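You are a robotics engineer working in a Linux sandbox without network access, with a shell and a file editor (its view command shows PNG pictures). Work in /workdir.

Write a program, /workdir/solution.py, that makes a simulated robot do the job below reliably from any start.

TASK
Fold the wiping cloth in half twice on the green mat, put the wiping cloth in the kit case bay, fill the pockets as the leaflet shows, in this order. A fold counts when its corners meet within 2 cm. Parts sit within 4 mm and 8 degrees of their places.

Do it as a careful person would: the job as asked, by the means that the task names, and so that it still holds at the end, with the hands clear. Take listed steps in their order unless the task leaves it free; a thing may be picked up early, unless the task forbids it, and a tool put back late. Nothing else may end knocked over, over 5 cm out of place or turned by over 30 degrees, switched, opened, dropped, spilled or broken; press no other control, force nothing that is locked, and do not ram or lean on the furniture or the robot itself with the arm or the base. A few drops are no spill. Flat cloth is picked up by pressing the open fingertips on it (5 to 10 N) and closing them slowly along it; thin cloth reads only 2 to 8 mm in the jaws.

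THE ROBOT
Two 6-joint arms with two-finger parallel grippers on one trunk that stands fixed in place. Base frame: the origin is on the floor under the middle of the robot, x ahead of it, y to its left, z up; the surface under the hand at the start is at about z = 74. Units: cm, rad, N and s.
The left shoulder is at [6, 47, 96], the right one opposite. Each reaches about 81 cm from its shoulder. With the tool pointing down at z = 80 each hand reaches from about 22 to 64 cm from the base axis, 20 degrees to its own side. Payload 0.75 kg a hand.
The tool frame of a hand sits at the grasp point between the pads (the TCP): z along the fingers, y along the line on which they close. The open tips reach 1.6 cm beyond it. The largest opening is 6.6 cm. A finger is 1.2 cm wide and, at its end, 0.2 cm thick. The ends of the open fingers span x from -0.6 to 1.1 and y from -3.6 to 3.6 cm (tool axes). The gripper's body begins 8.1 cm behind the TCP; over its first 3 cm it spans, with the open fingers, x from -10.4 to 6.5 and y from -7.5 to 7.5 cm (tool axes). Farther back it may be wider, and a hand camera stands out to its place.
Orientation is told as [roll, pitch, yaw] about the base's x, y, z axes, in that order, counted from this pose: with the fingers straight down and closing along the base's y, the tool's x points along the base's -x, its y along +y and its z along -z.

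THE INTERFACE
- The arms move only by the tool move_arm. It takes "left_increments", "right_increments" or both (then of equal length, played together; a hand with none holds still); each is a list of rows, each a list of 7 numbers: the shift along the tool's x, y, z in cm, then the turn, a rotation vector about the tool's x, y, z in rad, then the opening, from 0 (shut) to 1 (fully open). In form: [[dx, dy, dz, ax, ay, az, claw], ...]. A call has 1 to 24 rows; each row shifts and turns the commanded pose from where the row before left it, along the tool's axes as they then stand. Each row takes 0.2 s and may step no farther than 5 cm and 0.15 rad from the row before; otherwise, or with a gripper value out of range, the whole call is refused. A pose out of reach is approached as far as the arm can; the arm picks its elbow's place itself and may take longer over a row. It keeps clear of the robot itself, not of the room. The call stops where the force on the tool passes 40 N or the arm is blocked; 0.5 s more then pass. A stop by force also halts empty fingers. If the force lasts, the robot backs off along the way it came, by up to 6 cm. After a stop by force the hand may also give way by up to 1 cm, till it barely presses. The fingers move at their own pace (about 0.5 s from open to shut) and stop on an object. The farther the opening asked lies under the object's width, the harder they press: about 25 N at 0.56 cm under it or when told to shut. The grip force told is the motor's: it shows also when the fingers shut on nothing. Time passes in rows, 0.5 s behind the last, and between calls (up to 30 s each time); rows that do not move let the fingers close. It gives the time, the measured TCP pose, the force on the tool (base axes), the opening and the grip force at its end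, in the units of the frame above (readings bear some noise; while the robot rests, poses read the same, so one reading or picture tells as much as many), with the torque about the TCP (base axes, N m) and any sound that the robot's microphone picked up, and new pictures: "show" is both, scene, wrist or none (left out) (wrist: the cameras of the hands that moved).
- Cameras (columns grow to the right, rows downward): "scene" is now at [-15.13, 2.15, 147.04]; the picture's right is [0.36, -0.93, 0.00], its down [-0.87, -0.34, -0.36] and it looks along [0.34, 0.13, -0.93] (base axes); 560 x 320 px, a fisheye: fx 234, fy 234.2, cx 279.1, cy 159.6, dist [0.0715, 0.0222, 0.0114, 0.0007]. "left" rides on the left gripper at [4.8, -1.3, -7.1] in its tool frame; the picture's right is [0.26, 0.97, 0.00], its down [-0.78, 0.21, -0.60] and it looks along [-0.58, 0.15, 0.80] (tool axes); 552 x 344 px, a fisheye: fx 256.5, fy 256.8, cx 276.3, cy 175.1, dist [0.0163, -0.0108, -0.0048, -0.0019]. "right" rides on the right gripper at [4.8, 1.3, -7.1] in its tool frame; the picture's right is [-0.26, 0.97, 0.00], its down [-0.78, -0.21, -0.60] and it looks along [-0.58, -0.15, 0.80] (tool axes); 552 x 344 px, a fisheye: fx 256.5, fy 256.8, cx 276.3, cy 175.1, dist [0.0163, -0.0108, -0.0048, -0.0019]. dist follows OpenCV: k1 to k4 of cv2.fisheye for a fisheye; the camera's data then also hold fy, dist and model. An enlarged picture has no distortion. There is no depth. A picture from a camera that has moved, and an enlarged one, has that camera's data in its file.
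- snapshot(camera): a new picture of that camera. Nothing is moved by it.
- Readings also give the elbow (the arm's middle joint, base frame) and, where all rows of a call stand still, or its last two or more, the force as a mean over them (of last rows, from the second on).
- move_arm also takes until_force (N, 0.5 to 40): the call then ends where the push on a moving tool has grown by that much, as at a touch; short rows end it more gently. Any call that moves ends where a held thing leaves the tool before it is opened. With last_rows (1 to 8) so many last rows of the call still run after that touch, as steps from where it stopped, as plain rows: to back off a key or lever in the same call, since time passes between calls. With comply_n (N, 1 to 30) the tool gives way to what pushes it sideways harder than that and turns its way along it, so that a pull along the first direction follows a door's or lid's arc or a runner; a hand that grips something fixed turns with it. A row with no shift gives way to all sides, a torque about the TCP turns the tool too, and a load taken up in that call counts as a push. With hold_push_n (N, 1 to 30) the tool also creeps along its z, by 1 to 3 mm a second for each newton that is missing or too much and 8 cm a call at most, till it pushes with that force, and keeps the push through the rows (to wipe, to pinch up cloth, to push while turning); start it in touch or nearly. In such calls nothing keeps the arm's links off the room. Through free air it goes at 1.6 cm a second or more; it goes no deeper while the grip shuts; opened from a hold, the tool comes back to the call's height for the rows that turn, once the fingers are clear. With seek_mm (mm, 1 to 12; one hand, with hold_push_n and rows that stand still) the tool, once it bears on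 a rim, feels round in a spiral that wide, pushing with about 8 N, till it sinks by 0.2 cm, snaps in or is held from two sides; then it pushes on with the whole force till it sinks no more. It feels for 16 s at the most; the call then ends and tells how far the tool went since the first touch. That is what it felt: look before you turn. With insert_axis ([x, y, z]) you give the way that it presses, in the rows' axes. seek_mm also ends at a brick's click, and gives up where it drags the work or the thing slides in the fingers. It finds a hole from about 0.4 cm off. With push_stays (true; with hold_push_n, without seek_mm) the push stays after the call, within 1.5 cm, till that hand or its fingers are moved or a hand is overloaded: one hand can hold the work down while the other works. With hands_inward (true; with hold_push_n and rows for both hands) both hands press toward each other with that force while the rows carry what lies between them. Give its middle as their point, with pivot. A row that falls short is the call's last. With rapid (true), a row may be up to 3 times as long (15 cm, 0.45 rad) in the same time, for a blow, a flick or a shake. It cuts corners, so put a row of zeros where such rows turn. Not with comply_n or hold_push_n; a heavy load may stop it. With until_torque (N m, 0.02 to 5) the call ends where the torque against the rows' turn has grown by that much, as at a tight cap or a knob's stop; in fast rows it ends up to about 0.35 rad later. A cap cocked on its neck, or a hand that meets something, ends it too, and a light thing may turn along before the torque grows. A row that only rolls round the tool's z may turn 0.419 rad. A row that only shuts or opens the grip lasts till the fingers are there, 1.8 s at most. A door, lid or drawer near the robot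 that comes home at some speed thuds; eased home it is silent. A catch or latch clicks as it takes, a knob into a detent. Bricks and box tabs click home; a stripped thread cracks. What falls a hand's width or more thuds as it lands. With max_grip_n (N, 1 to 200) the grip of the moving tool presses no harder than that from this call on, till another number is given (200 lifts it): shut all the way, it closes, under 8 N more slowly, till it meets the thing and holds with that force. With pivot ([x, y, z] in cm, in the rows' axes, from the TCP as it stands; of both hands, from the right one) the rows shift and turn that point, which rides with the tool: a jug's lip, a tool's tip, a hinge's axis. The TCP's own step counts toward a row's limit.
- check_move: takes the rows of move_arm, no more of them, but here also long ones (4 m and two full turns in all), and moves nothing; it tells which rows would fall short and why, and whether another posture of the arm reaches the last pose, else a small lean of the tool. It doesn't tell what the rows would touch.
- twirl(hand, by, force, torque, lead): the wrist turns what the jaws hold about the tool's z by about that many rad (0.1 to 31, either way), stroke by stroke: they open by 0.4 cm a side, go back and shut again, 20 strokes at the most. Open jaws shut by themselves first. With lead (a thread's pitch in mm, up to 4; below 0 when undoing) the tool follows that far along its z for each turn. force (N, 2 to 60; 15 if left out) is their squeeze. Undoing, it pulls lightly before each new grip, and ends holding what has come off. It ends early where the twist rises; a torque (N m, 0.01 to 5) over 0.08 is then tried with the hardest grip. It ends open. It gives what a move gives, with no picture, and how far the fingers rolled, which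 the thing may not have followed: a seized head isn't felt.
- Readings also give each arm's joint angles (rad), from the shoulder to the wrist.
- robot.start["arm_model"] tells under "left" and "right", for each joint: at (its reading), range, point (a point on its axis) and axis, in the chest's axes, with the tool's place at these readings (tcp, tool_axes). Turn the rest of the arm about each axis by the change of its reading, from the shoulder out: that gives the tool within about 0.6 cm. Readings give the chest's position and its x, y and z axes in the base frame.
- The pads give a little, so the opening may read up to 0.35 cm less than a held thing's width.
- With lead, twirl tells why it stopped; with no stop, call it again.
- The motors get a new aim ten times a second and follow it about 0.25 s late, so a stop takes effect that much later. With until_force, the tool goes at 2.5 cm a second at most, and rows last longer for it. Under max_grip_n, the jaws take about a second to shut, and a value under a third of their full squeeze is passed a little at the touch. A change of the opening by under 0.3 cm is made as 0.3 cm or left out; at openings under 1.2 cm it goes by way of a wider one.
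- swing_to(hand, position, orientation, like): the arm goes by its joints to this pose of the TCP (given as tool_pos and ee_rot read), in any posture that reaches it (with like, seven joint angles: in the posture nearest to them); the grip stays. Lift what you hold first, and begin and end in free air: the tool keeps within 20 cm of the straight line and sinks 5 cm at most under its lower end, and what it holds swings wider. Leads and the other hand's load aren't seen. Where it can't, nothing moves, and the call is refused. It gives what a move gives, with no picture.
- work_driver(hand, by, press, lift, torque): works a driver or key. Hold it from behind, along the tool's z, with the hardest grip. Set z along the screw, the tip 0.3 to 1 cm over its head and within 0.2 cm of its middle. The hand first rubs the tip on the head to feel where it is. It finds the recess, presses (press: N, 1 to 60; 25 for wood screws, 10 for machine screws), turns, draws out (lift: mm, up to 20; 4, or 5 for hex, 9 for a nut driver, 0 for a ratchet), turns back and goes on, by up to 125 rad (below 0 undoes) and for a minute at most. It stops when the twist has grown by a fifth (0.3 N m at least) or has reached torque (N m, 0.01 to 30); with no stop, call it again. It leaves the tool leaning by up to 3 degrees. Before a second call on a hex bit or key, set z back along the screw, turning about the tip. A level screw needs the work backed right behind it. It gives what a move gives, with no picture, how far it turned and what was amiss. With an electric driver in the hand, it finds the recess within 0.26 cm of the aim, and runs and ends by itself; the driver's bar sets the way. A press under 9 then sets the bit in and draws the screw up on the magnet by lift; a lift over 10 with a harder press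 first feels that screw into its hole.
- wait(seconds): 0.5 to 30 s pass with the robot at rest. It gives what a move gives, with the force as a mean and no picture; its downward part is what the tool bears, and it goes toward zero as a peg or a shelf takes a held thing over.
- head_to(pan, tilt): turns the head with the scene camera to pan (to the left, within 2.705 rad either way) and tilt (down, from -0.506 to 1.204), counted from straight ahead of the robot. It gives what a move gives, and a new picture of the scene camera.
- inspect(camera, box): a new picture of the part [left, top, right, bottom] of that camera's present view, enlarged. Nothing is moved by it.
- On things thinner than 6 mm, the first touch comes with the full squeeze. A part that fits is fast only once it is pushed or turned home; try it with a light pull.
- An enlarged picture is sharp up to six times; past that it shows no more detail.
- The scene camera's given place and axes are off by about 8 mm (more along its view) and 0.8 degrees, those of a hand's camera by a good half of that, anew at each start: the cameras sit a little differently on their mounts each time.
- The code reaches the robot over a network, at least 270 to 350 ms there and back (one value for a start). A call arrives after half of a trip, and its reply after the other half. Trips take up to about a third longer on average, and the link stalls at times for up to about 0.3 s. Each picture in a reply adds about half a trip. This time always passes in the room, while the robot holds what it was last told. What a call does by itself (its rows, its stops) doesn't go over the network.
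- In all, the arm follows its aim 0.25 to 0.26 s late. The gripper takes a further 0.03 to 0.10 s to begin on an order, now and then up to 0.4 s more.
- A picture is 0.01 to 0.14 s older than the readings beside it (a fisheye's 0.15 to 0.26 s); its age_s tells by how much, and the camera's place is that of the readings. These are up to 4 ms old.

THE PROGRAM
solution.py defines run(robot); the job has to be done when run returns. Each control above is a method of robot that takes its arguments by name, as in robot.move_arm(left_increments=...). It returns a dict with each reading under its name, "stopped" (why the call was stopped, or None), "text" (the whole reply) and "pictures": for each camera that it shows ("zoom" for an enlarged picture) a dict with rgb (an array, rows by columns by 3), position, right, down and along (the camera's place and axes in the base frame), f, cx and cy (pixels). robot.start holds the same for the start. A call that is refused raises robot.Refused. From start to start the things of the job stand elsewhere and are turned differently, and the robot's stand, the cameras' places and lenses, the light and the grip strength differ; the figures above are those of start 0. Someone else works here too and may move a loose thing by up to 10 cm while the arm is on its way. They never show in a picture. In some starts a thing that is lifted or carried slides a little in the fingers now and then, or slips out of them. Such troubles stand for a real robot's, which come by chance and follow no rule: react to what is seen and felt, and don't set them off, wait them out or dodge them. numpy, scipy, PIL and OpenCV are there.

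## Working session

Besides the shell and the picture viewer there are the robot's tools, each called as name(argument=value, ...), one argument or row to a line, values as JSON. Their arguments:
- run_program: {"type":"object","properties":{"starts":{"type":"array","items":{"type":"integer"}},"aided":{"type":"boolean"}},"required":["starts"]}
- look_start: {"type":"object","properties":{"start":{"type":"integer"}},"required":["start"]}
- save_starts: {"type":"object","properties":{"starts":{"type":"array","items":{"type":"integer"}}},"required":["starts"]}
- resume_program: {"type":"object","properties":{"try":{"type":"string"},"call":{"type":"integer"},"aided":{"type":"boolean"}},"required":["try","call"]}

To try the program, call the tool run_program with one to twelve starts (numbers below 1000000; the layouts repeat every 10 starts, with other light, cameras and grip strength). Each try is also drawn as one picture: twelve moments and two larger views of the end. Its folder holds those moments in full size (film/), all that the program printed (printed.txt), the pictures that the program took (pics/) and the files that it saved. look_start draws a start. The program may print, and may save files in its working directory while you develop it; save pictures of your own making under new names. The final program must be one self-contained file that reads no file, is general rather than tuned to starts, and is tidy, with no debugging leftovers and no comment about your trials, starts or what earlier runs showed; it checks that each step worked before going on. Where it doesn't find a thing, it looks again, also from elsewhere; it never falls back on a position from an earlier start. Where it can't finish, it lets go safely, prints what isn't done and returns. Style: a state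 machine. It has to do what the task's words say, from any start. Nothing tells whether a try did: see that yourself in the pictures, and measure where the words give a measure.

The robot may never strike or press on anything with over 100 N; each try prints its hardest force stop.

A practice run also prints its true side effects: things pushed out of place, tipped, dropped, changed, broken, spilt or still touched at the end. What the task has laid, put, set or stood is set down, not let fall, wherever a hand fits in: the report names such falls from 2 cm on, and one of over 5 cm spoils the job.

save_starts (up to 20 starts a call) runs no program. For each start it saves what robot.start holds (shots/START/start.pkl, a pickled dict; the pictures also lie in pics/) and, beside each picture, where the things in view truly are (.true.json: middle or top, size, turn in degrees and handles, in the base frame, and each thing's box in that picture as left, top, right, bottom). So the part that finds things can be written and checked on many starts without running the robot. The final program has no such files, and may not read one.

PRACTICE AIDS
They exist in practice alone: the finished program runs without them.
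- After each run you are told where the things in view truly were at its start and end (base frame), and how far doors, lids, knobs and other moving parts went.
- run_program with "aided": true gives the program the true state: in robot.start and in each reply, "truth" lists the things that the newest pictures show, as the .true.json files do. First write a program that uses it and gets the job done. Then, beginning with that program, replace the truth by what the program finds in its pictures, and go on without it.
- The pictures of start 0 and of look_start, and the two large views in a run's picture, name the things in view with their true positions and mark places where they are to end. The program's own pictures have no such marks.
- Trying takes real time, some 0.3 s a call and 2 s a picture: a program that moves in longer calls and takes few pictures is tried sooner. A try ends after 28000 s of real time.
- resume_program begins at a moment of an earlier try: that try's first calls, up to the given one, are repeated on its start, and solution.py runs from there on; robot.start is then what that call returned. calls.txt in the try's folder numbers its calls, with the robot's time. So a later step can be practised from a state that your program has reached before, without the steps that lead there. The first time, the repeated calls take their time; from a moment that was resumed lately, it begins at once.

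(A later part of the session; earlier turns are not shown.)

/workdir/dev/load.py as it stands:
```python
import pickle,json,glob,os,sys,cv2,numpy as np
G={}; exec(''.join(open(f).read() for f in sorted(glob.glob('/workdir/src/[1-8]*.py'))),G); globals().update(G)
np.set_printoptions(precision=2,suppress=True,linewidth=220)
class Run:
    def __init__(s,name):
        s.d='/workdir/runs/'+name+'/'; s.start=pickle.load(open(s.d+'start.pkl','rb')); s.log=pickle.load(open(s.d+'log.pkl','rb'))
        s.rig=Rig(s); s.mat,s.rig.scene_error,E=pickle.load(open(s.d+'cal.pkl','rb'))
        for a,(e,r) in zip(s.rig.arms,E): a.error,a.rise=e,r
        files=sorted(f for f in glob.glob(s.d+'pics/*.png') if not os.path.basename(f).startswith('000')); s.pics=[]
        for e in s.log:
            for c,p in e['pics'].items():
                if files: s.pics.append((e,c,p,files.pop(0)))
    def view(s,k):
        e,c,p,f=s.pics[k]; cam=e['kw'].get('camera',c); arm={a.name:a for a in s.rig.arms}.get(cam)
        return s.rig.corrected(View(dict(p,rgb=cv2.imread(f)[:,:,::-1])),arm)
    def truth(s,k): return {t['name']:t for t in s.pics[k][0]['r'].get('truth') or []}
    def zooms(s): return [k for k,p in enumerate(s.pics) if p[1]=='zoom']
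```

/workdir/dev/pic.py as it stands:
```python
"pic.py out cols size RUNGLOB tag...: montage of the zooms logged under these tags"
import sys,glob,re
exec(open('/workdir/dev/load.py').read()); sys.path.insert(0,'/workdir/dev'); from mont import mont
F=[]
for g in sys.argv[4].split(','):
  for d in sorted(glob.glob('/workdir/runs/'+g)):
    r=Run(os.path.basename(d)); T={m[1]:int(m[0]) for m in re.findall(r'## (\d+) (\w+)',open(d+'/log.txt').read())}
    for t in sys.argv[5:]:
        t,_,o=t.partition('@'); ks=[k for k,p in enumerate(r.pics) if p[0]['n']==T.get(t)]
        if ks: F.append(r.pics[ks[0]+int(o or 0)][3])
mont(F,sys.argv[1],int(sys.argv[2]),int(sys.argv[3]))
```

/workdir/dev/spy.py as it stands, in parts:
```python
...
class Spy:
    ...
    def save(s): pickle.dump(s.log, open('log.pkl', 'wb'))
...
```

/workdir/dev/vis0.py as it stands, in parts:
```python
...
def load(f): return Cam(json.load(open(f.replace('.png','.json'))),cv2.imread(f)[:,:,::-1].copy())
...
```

```bash
cd /workdir; for s in 1 12 23 30 45 56 67 78 89 92 106 113; do echo "== $s"; grep -E "VAR|FLAP|pinned|^target|^late|MISS2|MISS1|!!" runs/041_start$s/log.txt | cut -c1-230; done
```

```text
== 1
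VAR {'flap': 4.5, 'under': 2.8, 'inset': 2.8, 'push': 3.4, 'hem': 3.2}
MISS1 [ 0.1 -0.9] [ 0.1 -0.6]
MISS1 [-0.9 -0.2] [-0.9 -0.2] len 31.8 31.8 0.01
pinned [-1.94 -2.59  0.  ] [-1.98 -2.8  74.4 ]
FLAP shut [ 3.55 -3.5  -1.81] [ 4.15 -3.01 -2.35] 0.18 reckoned [3.68 3.29]
FLAP lift [ 7.53 -4.21  3.78] [ 5.63 -2.28 -0.66]
FLAP top [-2.1  -3.53 14.9 ] [ 2.08 -4.07 -0.81]
target [ -0.59   0.21 -74.15] moved [-1.09 -0.81]
late [ -1.18  -0.08 -74.15]
tip [-3.17 -5.9  77.29] [ 3.8  -6.55] FLAP [-7.02 -8.47  9.49] [-0.51 -1.3  -2.05]
MISS2 [[3.2, 1.1, 0.1], [-10.4, 6.7, 2.7], [4.8, -8.3, 0.4], [2.5, 0.5, 0.2]] pairs [ 0.9 21.5 14.9  9.1] diag [ 9.5 14.5] xy 21.4 off [-5.6 -1.6  1.4]
== 12
VAR {'flap': 3.4, 'under': 2.8, 'inset': 2.8, 'push': 3.4, 'hem': 2.4}
MISS1 [ 0.  -0.7] [ 0.2 -0.5]
MISS1 [-0.7 -0.1] [-0.7 -0.3] len 31.6 31.6 0.01
pinned [-1.51 -2.82  0.  ] [-1.55 -3.07 74.4 ]
FLAP shut [ 5.58 -2.02  0.31] [ 6.29 -1.71 -0.12] 0.19 reckoned [3.11 2.98]
FLAP lift [ 7.15 -3.22  5.71] [ 4.34  2.93 -0.53]
FLAP top [-3.64 -1.36 13.72] [ 5.09 -3.02 -0.26]
target [ -0.26   0.26 -74.1 ] moved [ 0.41 -1.4 ]
late [ -2.35  -1.53 -74.1 ]
tip [-2.23 -6.27 75.81] [ 2.31 -6.23] FLAP [-7.87 -8.76  8.53] [ 5.7  -1.22 -0.8 ]
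MISS2 [[3.9, 2.2, 0.1], [-11.0, 4.8, 2.1], [4.0, -8.0, 0.2], [3.0, 1.0, 0.3]] pairs [ 1.5 19.8 15.3  9.1] diag [10.2 14.6] xy 19.7 off [-7.  -3.2  1. ]
== 23
VAR {'flap': 2.4, 'under': 2.8, 'inset': 2.8, 'push': 3.4, 'hem': 3.2}
MISS1 [ 0.4 -1. ] [-0.4 -0.8]
MISS1 [-1.  -0.5] [-0.9  0.2] len 31.7 31.6 -0.04
pinned [-0.9  -2.88  0.  ] [-0.6  -3.03 75.4 ]
FLAP shut [ 1.6  -0.95 -2.51] [ 2.61 -0.72 -2.35] 0.26 reckoned [2.06 2.8 ]
FLAP lift [ 1.7  -0.88 -2.16] [ 2.6  -0.52 -2.33]
FLAP top [ 1.53  0.06 -2.21] [ 2.38  0.18 -2.29]
target [ -1.13   0.22 -74.15] moved [2.68 0.73]
late [ -0.52   0.49 -74.15]
tip [-1.8   2.8  75.66] [1.96 2.75] FLAP [ 2.56  0.1  -1.86] [ 2.93  0.29 -1.85]
MISS2 [[0.0, -0.5, 0.1], [0.0, 0.4, 0.7], [1.1, 0.5, 0.5], [-1.2, -0.5, 0.3]] pairs [1.2 1.1 1.1 2.5] diag [1.5 1.6] xy 2.5 off [1.1 0.9 0.4]
== 30
VAR {'flap': 4.5, 'under': 3.4, 'inset': 3.4, 'push': 3.4, 'hem': 2.4}
MISS1 [ 0.2 -0.7] [ 0.6 -0.6]
MISS1 [-0.8 -0.2] [-0.7 -0.5] len 31.6 31.5 -0.02
pinned [-2.08 -3.35  0.  ] [-2.11 -3.73 74.3 ]
FLAP shut [ 2.57 -2.76 -1.79] [ 3.76 -2.8  -2.89] 0.21 reckoned [3.66 3.46]
FLAP lift [ 4.99 -1.29 -1.1 ] [ 5.5  -0.4  -2.09]
FLAP top [ 3.85 -2.54 -1.31] [ 4.44 -1.92 -2.77]
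target [ -0.49   0.75 -74.15] moved [ 0.03 -3.2 ]
late [ -0.09   0.31 -74.15]
tip [-4.54  2.59 75.9 ] [4.71 2.54] FLAP [ 4.71 -1.14 -0.88] [ 4.54  1.56 -2.53]
MISS2 [[-0.1, 0.1, 0.1], [0.3, 0.7, 0.5], [0.4, -0.7, 0.4], [-0.7, -0.1, 0.2]] pairs [0.6 1.4 0.8 1.3] diag [1.  1.3] xy 1.4 off [0.8 0.  0.3]
== 45
VAR {'flap': 3.4, 'under': 3.4, 'inset': 3.4, 'push': 3.4, 'hem': 3.2}
MISS1 [ 0.2 -0.7] [ 0.4 -0.4]
MISS1 [-0.8 -0.3] [-0.7 -0.4] len 31.3 31.2 -0.01
pinned [-1.99 -3.44  0.  ] [-2.78 -3.93 74.5 ]
FLAP shut [ 4.21 -0.69 -2.33] [ 4.71 -0.37 -2.91] 0.26 reckoned [3.12 3.27]
FLAP lift [ 4.19  0.17 -2.26] [ 4.59  0.59 -2.54]
FLAP top [ 3.66 -0.98 -2.42] [ 3.85 -0.61 -3.  ]
target [  0.06   0.29 -74.15] moved [ 1.89 -0.96]
late [  0.31   0.39 -74.15]
tip [-3.81  3.33 75.75] [3.84 3.21] FLAP [ 3.41 -0.41 -2.06] [ 3.33  0.1  -2.68]
MISS2 [[0.1, -0.4, 0.1], [-0.1, 0.6, 0.8], [0.6, 0.3, 0.4], [-0.8, -0.5, 0.2]] pairs [0.9 0.9 1.2 1.6] diag [0.9 1.4] xy 1.6 off [0.6 0.9 0.4]
== 56
VAR {'flap': 2.4, 'under': 3.4, 'inset': 3.4, 'push': 3.4, 'hem': 2.4}
MISS1 [ 0.2 -0.5] [ 1.1 -0.5]
MISS1 [-0.7 -0.3] [-0.5 -1.1] len 31.6 31.3 -0.05
pinned [-1.61 -3.26  0.  ] [-1.31 -3.42 74.2 ]
FLAP shut [ 3.55 -1.17  0.13] [ 3.97 -1.25 -1.42] 0.19 reckoned [2.36 3.36]
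FLAP lift [ 4.73 -3.96  3.99] [ 4.24  0.19 -0.75]
FLAP top [-3.26 -0.62 13.36] [ 3.22 -1.19 -1.47]
target [ -0.42  -0.24 -74.15] moved [2.82 0.25]
late [ -1.42  -1.12 -74.15]
tip [-1.14 -5.46 75.73] [ 0.91 -5.44] FLAP [-9.24 -8.27  8.11] [ 3.47 -0.55 -1.45]
MISS2 [[3.3, 1.5, 0.1], [-10.1, 4.9, 1.4], [3.9, -7.4, 0.1], [2.8, 0.9, 0.2]] pairs [ 0.8 18.7 13.9  8.4] diag [ 8.9 13.6] xy 18.6 off [-6.1 -2.4  0.6]
== 67
VAR {'flap': 4.5, 'under': 2.8, 'inset': 2.8, 'push': 4.0, 'hem': 3.2}
MISS1 [ 0.3 -0.9] [ 0.2 -0.9]
MISS1 [-1.  -0.4] [-0.8 -0.3] len 31.6 31.4 -0.02
pinned [-1.72 -2.91  0.  ] [-1.32 -3.34 74.3 ]
FLAP shut [ 3.37 -3.09 -1.46] [ 3.97 -3.31 -1.8 ] 0.23 reckoned [3.66 3.09]
FLAP lift [ 5.49 -2.17 -0.04] [ 6.19 -0.05 -1.38]
FLAP top [ 3.32 -4.06 -0.69] [ 3.33 -4.04 -1.8 ]
target [ -0.08   0.77 -74.15] moved [-0.86 -3.64]
late [ -0.29   0.2  -74.15]
tip [-5.26  1.82 75.84] [5.24 1.75] FLAP [ 5.97 -0.72 -0.65] [ 5.87  0.8  -1.98]
MISS2 [[0.2, 0.4, 0.1], [0.2, 0.8, 0.6], [0.1, -1.3, 0.6], [-0.6, 0.0, 0.3]] pairs [1.  2.1 0.6 1.6] diag [1.8 1.2] xy 2.1 off [ 0.4 -0.5  0.4]
== 78
VAR {'flap': 3.4, 'under': 2.8, 'inset': 2.8, 'push': 4.0, 'hem': 2.4}
MISS1 [ 0.1 -0.8] [ 0.2 -0.4]
MISS1 [-0.8 -0.1] [-0.8 -0.3] len 31.6 31.6 0.04
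pinned [-1.46 -3.2   0.  ] [-2.12 -3.62 74.2 ]
FLAP shut [ 4.   -0.81 -1.64] [ 4.71 -0.49 -2.06] 0.21 reckoned [3.17 2.88]
FLAP lift [ 3.84  0.26 -0.97] [ 4.56  0.27 -1.66]
FLAP top [ 3.24 -0.91 -1.34] [ 3.67 -0.91 -2.1 ]
target [ -0.26   0.64 -74.2 ] moved [ 2.07 -0.42]
late [  0.02   0.96 -74.2 ]
tip [-3.78  2.07 75.76] [3.57 2.22] FLAP [ 2.92  0.21 -1.32] [ 2.94  1.08 -2.18]
MISS2 [[0.6, -0.4, 0.1], [-0.1, 1.1, 0.7], [-0.2, -0.3, 0.4], [-0.3, -0.4, 0.3]] pairs [0.9 1.4 1.8 0.2] diag [0.9 1.6] xy 1.7 off [-0.3  0.8  0.4]
== 89
VAR {'flap': 2.4, 'under': 2.8, 'inset': 2.8, 'push': 4.0, 'hem': 3.2}
MISS1 [ 0.1 -0.6] [ 0.5 -0.5]
MISS1 [-0.7 -0.2] [-0.5 -0.6] len 31.7 31.5 0.02
pinned [-0.03 -2.69  0.  ] [-2.21 -3.13 75.2 ]
FLAP shut [ 7.27 -1.8   0.08] [ 7.58 -1.54 -0.94] 0.19 reckoned [2.18 2.83]
   !! 79 move_arm None ["left hand out of reach, approached as far as the arm can: row 2 (row 2: the arm would meet the robot's body; short by 0.5 cm and 0.0 rad)"]
   !! 80 move_arm None ["left hand out of reach, approached as far as the arm can: row 1 (row 1: the arm would meet the robot's body; short by 0.4 cm and 0.0 rad)"]
   !! 81 move_arm None ["left hand out of reach, approached as far as the arm can: row 1 (row 1: the arm would meet the robot's body; short by 0.0 cm and 0.0 rad)"]
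   !! 82 move_arm None ["left hand out of reach, approached as far as the arm can: row 1 (row 1: the arm would meet the robot's body; short by 0.2 cm and 0.0 rad)"]
   !! 83 move_arm None ["left hand out of reach, approached as far as the arm can: row 1 (row 1: the arm would meet the robot's body; short by 0.3 cm and 0.0 rad)"]
   !! 84 move_arm None ["left hand out of reach, approached as far as the arm can: row 1 (row 1: the arm would meet the robot's body; short by 0.3 cm and 0.0 rad)"]
   !! 85 move_arm None ["left hand out of reach, approached as far as the arm can: row 1 (row 1: the arm would meet the robot's body; short by 0.3 cm and 0.0 rad)"]
FLAP lift [ 7.25 -5.34  2.3 ] [ 6.4  -3.65 -1.07]
== 92
VAR {'flap': 4.5, 'under': 3.4, 'inset': 3.4, 'push': 4.0, 'hem': 2.4}
MISS1 [ 0.3 -0.9] [ 0.2 -0.8]
MISS1 [-1.  -0.3] [-0.9 -0.2] len 32.1 32.0 -0.01
pinned [-2.57 -3.12  0.  ] [-2.41 -3.57 74.1 ]
FLAP shut [ 0.81 -3.27 -2.04] [ 2.81 -4.39 -2.86] 0.23 reckoned [3.98 3.74]
FLAP lift [ 5.75 -2.02 -0.49] [ 6.43 -0.72 -1.61]
FLAP top [ 3.63 -4.2  -0.17] [ 5.56 -2.09 -2.06]
target [ -0.46   0.54 -74.15] moved [-1.89 -2.57]
late [ -0.11   0.68 -74.15]
tip [-5.43  1.58 75.83] [5.57 1.62] FLAP [ 4.09 -3.82 -0.01] [ 3.35  3.38 -0.93]
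MISS2 [[0.0, 0.2, 0.1], [0.2, 2.0, 0.7], [0.3, -2.0, 0.1], [-0.6, -0.1, 0.2]] pairs [0.7 4.  1.9 2.1] diag [2.2 2.3] xy 4.0 off [ 0.6 -0.   0.2]
== 106
VAR {'flap': 3.4, 'under': 3.4, 'inset': 3.4, 'push': 4.0, 'hem': 3.2}
MISS1 [ 0.2 -0.7] [ 0.4 -0.7]
MISS1 [-0.8 -0.3] [-0.7 -0.5] len 31.7 31.6 0.0
pinned [-1.66 -3.94  0.  ] [-1.51 -3.64 74.3 ]
FLAP shut [ 4.73 -1.91 -0.24] [ 5.92 -1.28 -1.28] 0.26 reckoned [3.29 3.48]
   !! 80 move_arm None ["left hand out of reach, approached as far as the arm can: row 1 (row 1: the arm would meet the robot's body; short by 0.4 cm and 0.0 rad)"]
   !! 81 move_arm None ["left hand out of reach, approached as far as the arm can: row 1 (row 1: the arm would meet the robot's body; short by 0.0 cm and 0.0 rad)"]
FLAP lift [ 5.25 -0.73 -0.12] [ 5.54  1.32 -0.67]
FLAP top [ 0.37 -3.12  0.02] [ 1.51 -3.32 -1.04]
target [ -0.56  -0.35 -74.2 ] moved [-1.1 -2.9]
late [ -0.76  -0.45 -74.2 ]
tip [-3.38  0.99 75.87] [3.35 1.01] FLAP [ 4.86 -1.35  0.39] [ 4.76 -0.76 -0.93]
MISS2 [[0.3, 0.1, 0.1], [-0.3, 0.9, 0.8], [0.2, -0.7, 0.4], [-0.3, -0.2, 0.3]] pairs [0.7 1.7 1.2 0.7] diag [0.9 1.2] xy 1.7 off [-0.   0.1  0.4]
== 113
VAR {'flap': 2.4, 'under': 3.4, 'inset': 3.4, 'push': 4.0, 'hem': 2.4}
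MISS1 [ 0.1 -0.6] [ 0.4 -0.5]
MISS1 [-0.7 -0.2] [-0.5 -0.4] len 31.6 31.4 0.0
pinned [-1.55 -3.8   0.  ] [-0.8 -4.4 74.3]
FLAP shut [ 2.03 -0.99 -2.15] [ 2.54 -0.81 -2.75] 0.25 reckoned [2.06 3.36]
FLAP lift [ 1.97 -0.92 -1.66] [ 2.48 -0.57 -2.74]
FLAP top [ 1.85 -0.02 -1.77] [ 2.16  0.06 -2.71]
target [ -0.92   0.45 -74.15] moved [3.25 0.1 ]
late [ -0.77   0.7  -74.15]
   !! 93 move_arm None ['right hand out of reach, approached as far as the arm can: row 2 (row 2: joint 2 at its end (1 is at the shoulder); short by 0.4 cm and 0.017 rad)']
tip [-2.03  2.59 76.26] [2.01 2.74] FLAP [ 2.98  0.11 -1.36] [ 3.04  0.38 -2.31]
MISS2 [[-0.2, -0.5, 0.1], [0.3, 0.9, 0.6], [0.7, 0.1, 0.4], [-0.9, -0.5, 0.2]] pairs [0.7 0.9 1.6 1.7] diag [1.1 1.9] xy 1.8 off [1.  1.  0.3]
```

```bash
cd /workdir && python3 dev/pic.py view/a.png 4 400 '041_start1,041_start12,041_start56,041_start89' arch under run shut
```

```text
(no output)
```

View /workdir/view/a.png

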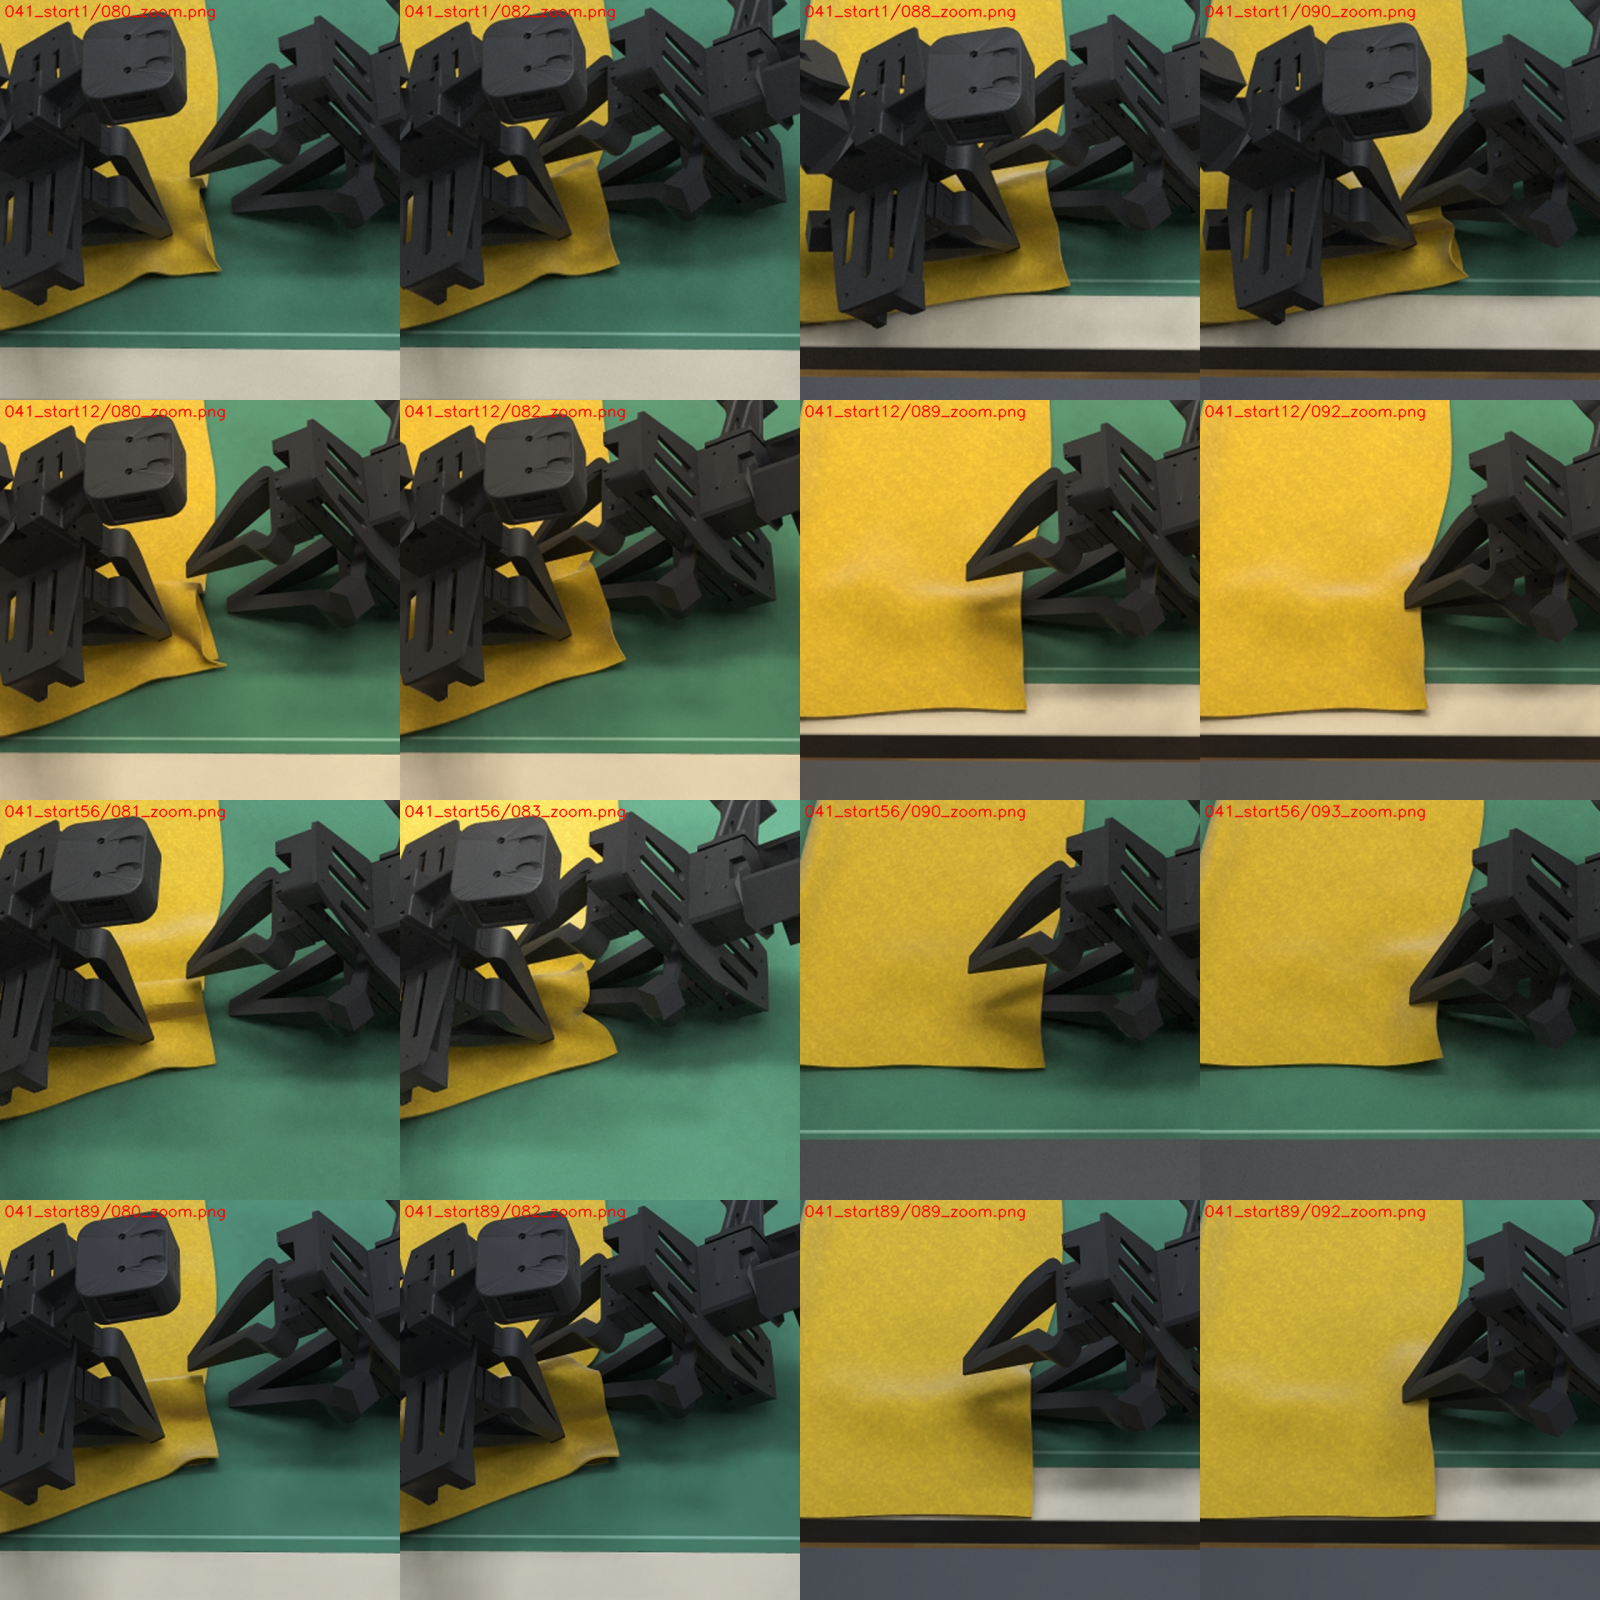

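```bash
cd /workdir && cat dev/tip.py; for s in 1 12 56 89 106 45 113 30; do echo "== $s"; python3 dev/tip.py "041_start$s" 12 ruck arch under flat run shut held lift2; done
```

```text
"tip.py RUNGLOB corners tags...: lower fingertip of the right hand and two corners, relative to the corner at 'turned'"
import sys,glob,re
exec(open('/workdir/dev/load.py').read())
np.set_printoptions(precision=1,suppress=True,linewidth=250)
idx=[int(c) for c in sys.argv[2]]
for d in sorted(glob.glob('/workdir/runs/'+sys.argv[1]),key=lambda d:int(d.split('start')[-1])):
    txt=open(d+'/log.txt').read(); L=pickle.load(open(d+'/log.pkl','rb')); st=pickle.load(open(d+'/start.pkl','rb')); mat,se,E=pickle.load(open(d+'/cal.pkl','rb'))
    a=Arm('right',st); a.error,a.rise=E[1]; out=[]; o=None
    for m in re.finditer(r'## (\d+) (\w+) (\[\[.*?\]\])',txt):
        C=np.array(eval(m[3]))
        if m[2]=='turned': o=at(C[2],74)
        if m[2] in sys.argv[3:]:
            for e in L[:int(m[1])][::-1]:
                if 'right_tool_pos' in e['r']: a.update(e['r']); break
            P=a.pose; low=a.tip-P.R[:,1]*np.sign(P.R[2,1])*a.gap/2
            out.append('%s %s'%(m[2],' '.join(str(v) for v in (low-o,*(C[idx]-o)))))
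    print(d.split('start')[-1],re.sub(' +',' ',' | '.join(out)))
== 1
1 ruck [ 6.7 -29.5 23.9] [4.3 0.1 0.1] [ 3.5 -0.2 0.4] | arch [ 8.5 -0.9 0.5] [ 4.7 -0.1 0.1] [ 3.9 -0.4 0.4] | under [9.1 2.8 0.6] [ 4.9 -0.1 0.2] [ 4. -0.3 1. ] | flat [5.5 2.4 0.6] [ 1.4 -0.2 0.1] [ 0.4 -0.4 0.9] | run [5. 2.4 1.2] [ 0.7 -0.6 0.1] [-0.3 -0.8 0.7] | shut [4.1 3. 1.9] [ 0.7 -0.5 0.1] [ 0.1 -0.7 0.8] | held [4. 3. 2.] [ 0.6 -0.6 0.1] [-0.3 -0.8 0.2] | lift2 [3.8 3.2 5.7] [-3.7 3.7 0.1] [-1.7 1.2 4.2]
== 12
12 ruck [ 6.4 -30.3 23.6] [ 4.6 -0.4 0.1] [ 4. -0.8 0.4] | arch [ 8.8 -1.1 0.5] [ 4.8 -0.5 0.1] [ 4.3 -0.9 0.4] | under [9.4 2.7 0.5] [ 5.1 -0.5 0.3] [ 4.4 -0.9 0.8] | flat [5.4 2.3 0.5] [ 1. -0.7 0.2] [ 0.1 -1. 0.8] | run [3.5 2.1 1.2] [-1.8 1.2 0.1] [-2.7 1. 0.3] | shut [3.5 2. 1.9] [-2.1 1.1 0.1] [-2.8 0.9 0.6] | held [3.5 2. 1.9] [-2.1 1.1 0.1] [-2.8 0.9 0.7] | lift2 [3.6 2. 5.9] [-3.6 4.9 0.1] [-0.8 3.2 8.7]
== 56
56 ruck [ 6.7 -31.9 23.7] [4.3 0.6 0.1] [ 4. -0.6 0.2] | arch [ 8.2 -1.6 0.5] [4.4 0.5 0.1] [ 4.1 -0.7 0.2] | under [8.9 2.9 0.5] [5.9 1. 0.1] [ 4.8 -0.8 0.3] | flat [4.9 2.7 0.5] [1.6 1.1 0.2] [ 0.1 -0.4 0.3] | run [2.9 2.8 0.8] [-0.6 2.6 0.1] [-1.2 1. 0.4] | shut [2.9 2.8 1.5] [-0.7 2.5 0.5] [-1.2 1.2 1.3] | held [2.8 2.8 1.5] [-0.7 2.5 0.6] [-1.2 1.2 1.4] | lift2 [2.9 3. 5.6] [-1.8 4.3 0.1] [-1.4 2.7 6.2]
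== 89
89 ruck [ 6.6 -30. 23.8] [4.7 0.6 0.1] [4.4 0. 1.2] | arch [ 9.9 -0.6 0.5] [4.9 0.5 0.1] [ 4.6 -0.1 1.2] | under [10.2 3.4 0.4] [4.9 0.4 0.1] [ 4.7 -0.1 1.2] | flat [4.8 2.8 0.4] [-0.4 0.3 0.1] [-0.9 -0.2 1.1] | run [3.8 2.8 1.1] [-2.9 1.8 0.1] [-3.5 1.2 0.2] | shut [3.9 2.8 1.6] [-3.3 1.7 0.1] [-3.6 1. 0.9] | held [3.9 2.8 1.6] [-3.3 1.7 0.1] [-3.6 1. 0.9] | lift2 [4. 3. 5.7] [-3.2 1.7 0.1] [-2.3 -0.1 3.4]
== 106
106 ruck [ 6.9 -31.3 23.6] [4.8 0.2 0.1] [ 4.2 -0.3 0.3] | arch [ 9. -1.2 0.5] [5. 0.1 0.1] [ 4.4 -0.4 0.2] | under [9.3 3.3 0.5] [6.5 0.5 0.4] [ 5. -0.4 0.2] | flat [4.8 3. 0.5] [1.7 0.4 0.2] [ 0.7 -0.4 0.1] | run [3.3 2.8 1. ] [-0.8 1.5 0.1] [-1.8 1. 0.1] | shut [3.3 2.7 1.6] [-1.4 1.5 0.3] [-2.6 1. 1.4] | held [3.3 2.7 1.7] [-1.4 1.5 0.3] [-2.6 1. 1.5] | lift2 [3.3 2.9 5.6] [-1.9 2.4 5.2] [-2.2 3.1 7.2]
== 45
45 ruck [ 7.1 -30.5 23.5] [3.5 0.6 0.1] [2.7 0.3 0.5] | arch [ 8.5 -0.7 0.4] [3.7 0.5 0.1] [3. 0.1 0.4] | under [9. 3.9 0.4] [4.6 0.6 0.3] [3.5 0.1 0.3] | flat [6.1 3.6 0.4] [1.7 0.5 0.2] [ 0.6 -0.1 0.4] | run [4.5 3.9 0.8] [0.1 1.5 1.2] [-0.4 0.9 1.4] | shut [4.2 3.8 1.4] [0. 1.6 2.3] [-0.5 1.3 2.9] | held [4.2 3.9 1.5] [0. 1.6 2.4] [-0.5 1.3 2.9] | lift2 [4.1 4. 5.6] [-0.1 2.3 7.1] [-0.5 2.3 7.6]
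== 113
113 ruck [ 6.7 -30.9 24. ] [4.7 0. 0.1] [ 4.2 -0.5 0.3] | arch [ 8.1 -0.8 0.7] [ 4.9 -0.1 0.1] [ 4.4 -0.6 0.3] | under [8.7 3.7 0.7] [ 5.2 -0.2 0.3] [ 4.6 -0.6 0.9] | flat [4.4 3.6 0.7] [0.9 0. 0.3] [ 0.2 -0.5 1. ] | run [2.1 3.1 0.8] [-0.3 0.9 1. ] [-0.9 0.5 1.3] | shut [1.8 3.2 1.5] [-0.2 0.9 2. ] [-0.7 0.5 2.5] | held [1.8 3.2 1.6] [-0.1 0.9 2.1] [-0.7 0.5 2.6] | lift2 [1.8 3.4 5.6] [-0.1 1.6 5.9] [-0.6 0.9 6.8]
== 30
30 ruck [ 6.9 -38.2 23.9] [3.6 0.3 0.1] [ 2.9 -0.2 0.3] | arch [ 8.1 -0.8 0.4] [3.9 0.2 0.1] [ 3.2 -0.3 0.3] | under [8.7 3.6 0.4] [4.3 0.3 0.8] [ 3.4 -0.3 0.8] | flat [5.8 3.4 0.4] [1.7 0.2 0.5] [ 0.8 -0.4 0.6] | run [5. 3.1 0.5] [0.8 0.1 0.6] [ 0.1 -0.6 0.8] | shut [4.1 3.3 1.2] [1.5 0.4 0.1] [ 0.3 -0.5 0.7] | held [3.9 3.4 1.4] [-0.1 1. 0.2] [-0.6 0.2 0.3] | lift2 [3.9 3.7 5.4] [-1.1 2.2 5.1] [-1.6 1.9 6.4]
```

```bash
cd /workdir && cat dev/pic.py; cat > /tmp/crop.py <<'E'
import sys,re,glob
exec(open('/workdir/dev/load.py').read())
import subprocess
from PIL import Image, ImageDraw
E
python3 dev/pic.py view/a.png 4 560 '041_start*' arch; python3 -c "
from PIL import Image
im=Image.open('/workdir/view/a.png'); print(im.size)
W=560; out=Image.new('RGB',(4*400,3*520))
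for k in range(12):
    c=im.crop(((k%4)*W+190,(k//4)*W+170,(k%4)*W+390,(k//4)*W+430)).resize((400,520),Image.LANCZOS); out.paste(c,((k%4)*400,(k//4)*520))
    out.paste(im.crop(((k%4)*W,(k//4)*W,(k%4)*W+240,(k//4)*W+22)),((k%4)*400,(k//4)*520))
out.save('/workdir/view/b.png')"
```

```text
"pic.py out cols size RUNGLOB tag...: montage of the zooms logged under these tags"
import sys,glob,re
exec(open('/workdir/dev/load.py').read()); sys.path.insert(0,'/workdir/dev'); from mont import mont
F=[]
for g in sys.argv[4].split(','):
  for d in sorted(glob.glob('/workdir/runs/'+g)):
    r=Run(os.path.basename(d)); T={m[1]:int(m[0]) for m in re.findall(r'## (\d+) (\w+)',open(d+'/log.txt').read())}
    for t in sys.argv[5:]:
        t,_,o=t.partition('@'); ks=[k for k,p in enumerate(r.pics) if p[0]['n']==T.get(t)]
        if ks: F.append(r.pics[ks[0]+int(o or 0)][3])
mont(F,sys.argv[1],int(sys.argv[2]),int(sys.argv[3]))
(2240, 1680)
```

View /workdir/view/b.png

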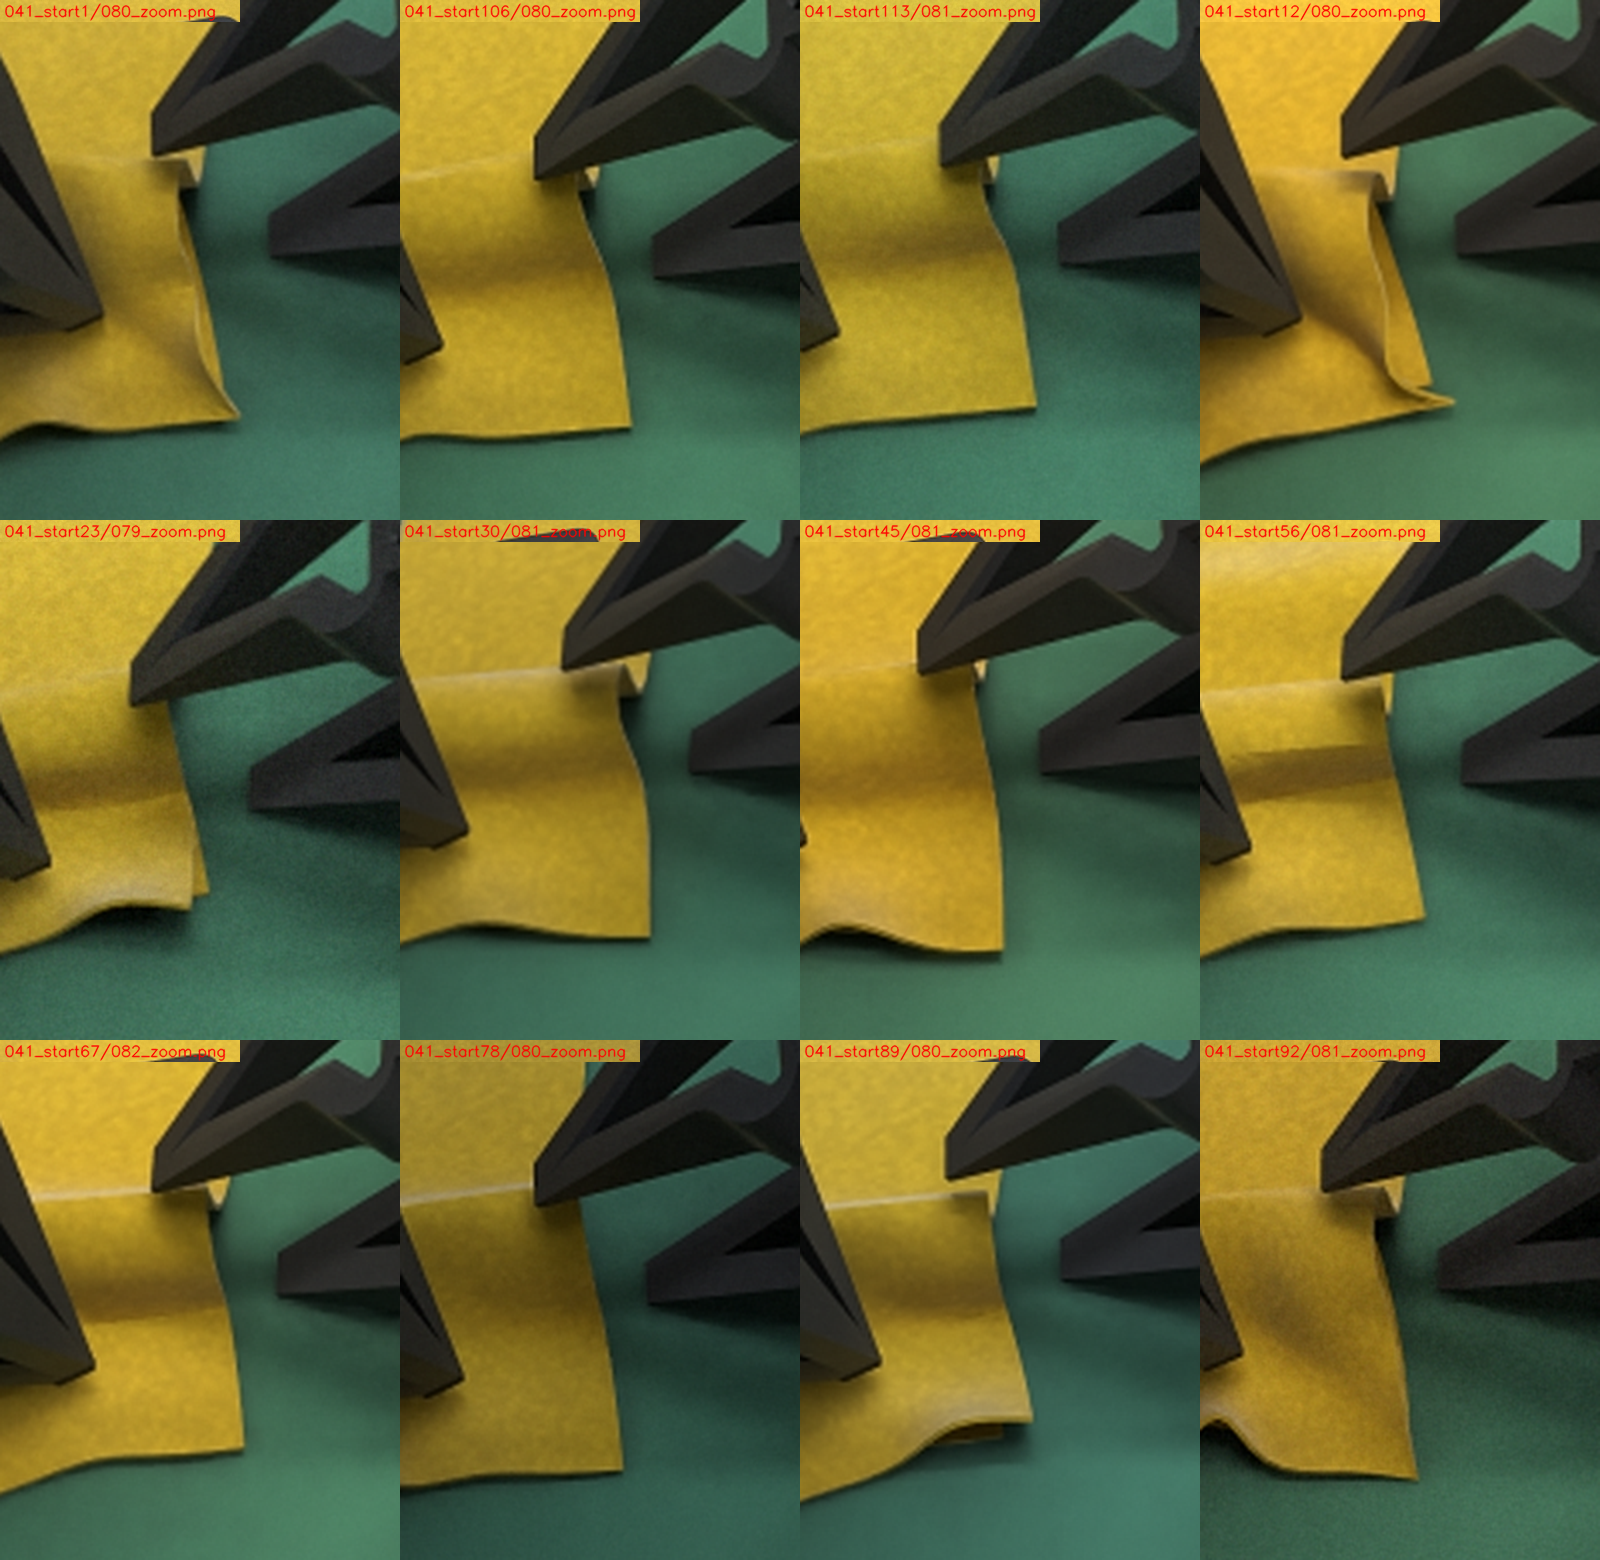

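```bash
cd /workdir && cat dev/res.py; cat dev/build.sh; cat dev/k.py; cat dev/load.py; grep -n "## .* arch" runs/041_start1/log.txt runs/041_start12/log.txt | cut -c1-60; grep -l "snapshot(right)\|snapshot(arm)" runs/03[6-9]_start1/solution.py runs/040_start1/solution.py; grep -n "look(rig, 'arch'\|look(rig, 'under'" runs/03[6-9]_start1/solution.py runs/040_start1/solution.py
```

```text
RUNNO=int(os.getcwd().split('/')[-1][:3]) if 'start' in os.getcwd() else 0
def resume(robot,run):
    d='/workdir/runs/'+run+'/'; now=robot.start; robot.start=pickle.load(open(d+'start.pkl','rb')); rig=Rig(robot)
    mat,rig.scene_error,E=pickle.load(open(d+'cal.pkl','rb')); pickle.dump((mat,rig.scene_error,E),open('cal.pkl','wb')); pickle.dump(robot.start,open('start.pkl','wb'))
    rig.aim_head(0,.8)
    for a,(e,r) in zip(rig.arms,E): a.error,a.rise,a.aim,a.opening=e,r,a.read.R,a.gap if a.squeeze<1 else 0.
    return rig,mat
#!/bin/bash
cd /workdir; cat src/[1-8]*.py dev/spy.py "$@" > solution.py; python3 -m py_compile solution.py && echo built
exec(open('/workdir/dev/dry.py').read())
import json,glob,traceback
def fake(centre,l,w,yaw=0):
    c=Cloth0.__new__(Cloth0); c.points=level_grid(at(centre,0),yaw,l,w,.2).reshape(-1,3); c.centre=at(centre,0); c.length,c.width,c.yaw,c.area=l,w,yaw,l*w; return c
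Cloth0=Cloth; O=dict(OPT)
for no in range(10):
    T={t['name']:t for t in (lambda j:j if isinstance(j,list) else j['things'])(json.load(open(glob.glob('/workdir/shots/%d/pics/*scene*.true.json'%no)[0])))}
    if 'kit case bay' not in T: print('no bay',no); continue
    rig,bad=dry(no,None); G['TRUTH'].update(T); G['Rig']=lambda r:rig; G['note']=lambda *a:None; rig.zoom=rig.snapshot=lambda *a:None
    mat=np.array(T['green mat']['top']); G['survey']=lambda r:mat; C=np.array(T['wiping cloth']['own_corners'])
    for G["NO"] in [no+10*v for v in map(int,sys.argv[1:])]:
        n=[0]; rig.robot.log.clear(); G['OPT'].update(O)
        def cl(rig,c,*a,**kw):
            n[0]+=1; k=n[0]
            if k==1: return fake(C.mean(0),32.3,32.3,heading(C[2]-C[1]))
            if k==2: return fake(c,16,32.3)
            if k==3: cl.c=c; return fake(c,32.3,16)
            if k in(4,5): return fake(cl.c+AHEAD*1.7*(k==4),32-3.4*(k==4),16)
            if k<8: return fake(at([53-.4*(cl.c[1]-5)-8,cl.c[1]],0),16,16)
            return fake(c,16,16,heading(G['true_bay']()[1]))
        G['Cloth']=cl; G['tell']=lambda r,t:np.array([[53-.4*(cl.c[1]-5),cl.c[1]-8,74],*[rig.right.tip+rig.right.pose.R@[2.2,0,-2.8]]*2,[53-.4*(cl.c[1]-5),cl.c[1]-8,74]]) if hasattr(cl,'c') else C
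        try: G['main'](None)
        except Exception: print(no,G['NO']," ".join(traceback.format_exc().split()[-40:])[-190:])
        seen=set()
        for b in bad:
            if (b[0],b[1]//4) not in seen: print(G['NO'],b); seen.add((b[0],b[1]//4))
        bad.clear()
import pickle,json,glob,os,sys,cv2,numpy as np
G={}; exec(''.join(open(f).read() for f in sorted(glob.glob('/workdir/src/[1-8]*.py'))),G); globals().update(G)
np.set_printoptions(precision=2,suppress=True,linewidth=220)
class Run:
    def __init__(s,name):
        s.d='/workdir/runs/'+name+'/'; s.start=pickle.load(open(s.d+'start.pkl','rb')); s.log=pickle.load(open(s.d+'log.pkl','rb'))
        s.rig=Rig(s); s.mat,s.rig.scene_error,E=pickle.load(open(s.d+'cal.pkl','rb'))
        for a,(e,r) in zip(s.rig.arms,E): a.error,a.rise=e,r
        files=sorted(f for f in glob.glob(s.d+'pics/*.png') if not os.path.basename(f).startswith('000')); s.pics=[]
        for e in s.log:
            for c,p in e['pics'].items():
                if files: s.pics.append((e,c,p,files.pop(0)))
    def view(s,k):
        e,c,p,f=s.pics[k]; cam=e['kw'].get('camera',c); arm={a.name:a for a in s.rig.arms}.get(cam)
        return s.rig.corrected(View(dict(p,rgb=cv2.imread(f)[:,:,::-1])),arm)
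    def truth(s,k): return {t['name']:t for t in s.pics[k][0]['r'].get('truth') or []}
    def zooms(s): return [k for k,p in enumerate(s.pics) if p[1]=='zoom']
runs/041_start1/log.txt:13:## 63 arch [[59.8, -2.7, 74.1], [
runs/041_start12/log.txt:13:## 63 arch [[59.8, -2.3, 74.1], 
runs/036_start1/solution.py
runs/037_start1/solution.py
runs/038_start1/solution.py
runs/039_start1/solution.py
runs/040_start1/solution.py
runs/036_start1/solution.py:681:    look(rig, 'arch', mouth, 20); rig.snapshot(arm)
runs/036_start1/solution.py:683:    look(rig, 'under', mouth, 20); rig.snapshot(arm)
runs/037_start1/solution.py:681:    look(rig, 'arch', mouth, 20); rig.snapshot(arm)
runs/037_start1/solution.py:683:    look(rig, 'under', mouth, 20); rig.snapshot(arm)
runs/038_start1/solution.py:689:    look(rig, 'arch', mouth, 20); rig.snapshot(arm)
runs/039_start1/solution.py:701:    look(rig, 'arch', mouth, 20); rig.snapshot(arm)
runs/039_start1/solution.py:705:        look(rig, 'under', mouth, 20); rig.snapshot(arm)
runs/040_start1/solution.py:682:    look(rig, 'arch', mouth, 20)
runs/040_start1/solution.py:685:    look(rig, 'under', mouth, 20)
```

```bash
cd /workdir && python3 dev/pic.py view/a.png 4 480 '039_start*' arch@1; sed -n 683,712p runs/039_start1/solution.py
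```

```text
    """Pushes the strip's end in under a fingertip of the left hand, so that both layers arch up, and holds it there."""
    tips = [at(spot + ahead * way, TABLE + 0.5) for way in [*np.linspace(0, OPT['push'], 9), OPT['push']]]
    R = across(rig.left, tips, ahead, 0.7)
    plan = [(tipped(tip, R), 0.0) for tip in tips]
    rig.move({rig.left: [raised(plan[0][0], 12)]}, opening=0)
    push = press_on(rig, {rig.left: plan[0][0]}, 0.0, 4, True)
    rig.follow({rig.left: plan}, **push, push_stays=True)


def grip_arch(rig, mouth, goal, inward, opening=5.0):
    """Slips a finger of the right hand into the arch, runs it along under the edge to the goal, and shuts."""
    arm = rig.right
    pose = lambda point, height=0.2, gap=opening: flat_hand(at(point, TABLE + height), inward, 0.0, gap)
    rig.move({arm: [tipped(at(mouth - inward * 10, 90), tilt(inward, 0.75) @ TOOL_DOWN), pose(mouth - inward * 3, 8)]}, opening=opening)
    for height, step in ((2.2, 2.0), (1.1, 0.5), (0.3, 0.4)):
        rig.move({arm: [raised(pose(mouth - inward * 1.5), height)]}, step, still=1)
    down = dict(hold_push_n=3, **downward([arm]))
    rig.grip([arm], [opening] * 5, **down)
    look(rig, 'arch', mouth, 20); rig.snapshot(arm)
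    inside, goal = mouth + inward * OPT['under'], goal + inward * OPT['under']
    rig.follow({arm: [(pose(point), opening) for point in [*np.linspace(mouth - inward * 1.5, inside, 9), inside]]}, **down)
    if norm(goal - inside) > 0.1:
        look(rig, 'under', mouth, 20); rig.snapshot(arm)
        way = unit(goal - inside)
        rig.move({arm: [pose(goal - way * 1.5, OPT['run'])]}, step=0.7, still=1)
        rig.move({arm: [pose(goal, OPT['run'])]}, step=0.4, still=1)
        look(rig, 'run', goal, 36); rig.snapshot(arm)
    rig.follow({arm: [(pose(goal, 0.2 + OPT['rise'] * (1 - gap / opening), gap), gap) for gap in closing_gaps(opening)]})
    C = look(rig, 'shut', goal + inward * 3, 36); note('tip', (arm.tip - goal).round(1), 'mid', (arm.tip - C.mean(0)).round(1), arm.gap)
```

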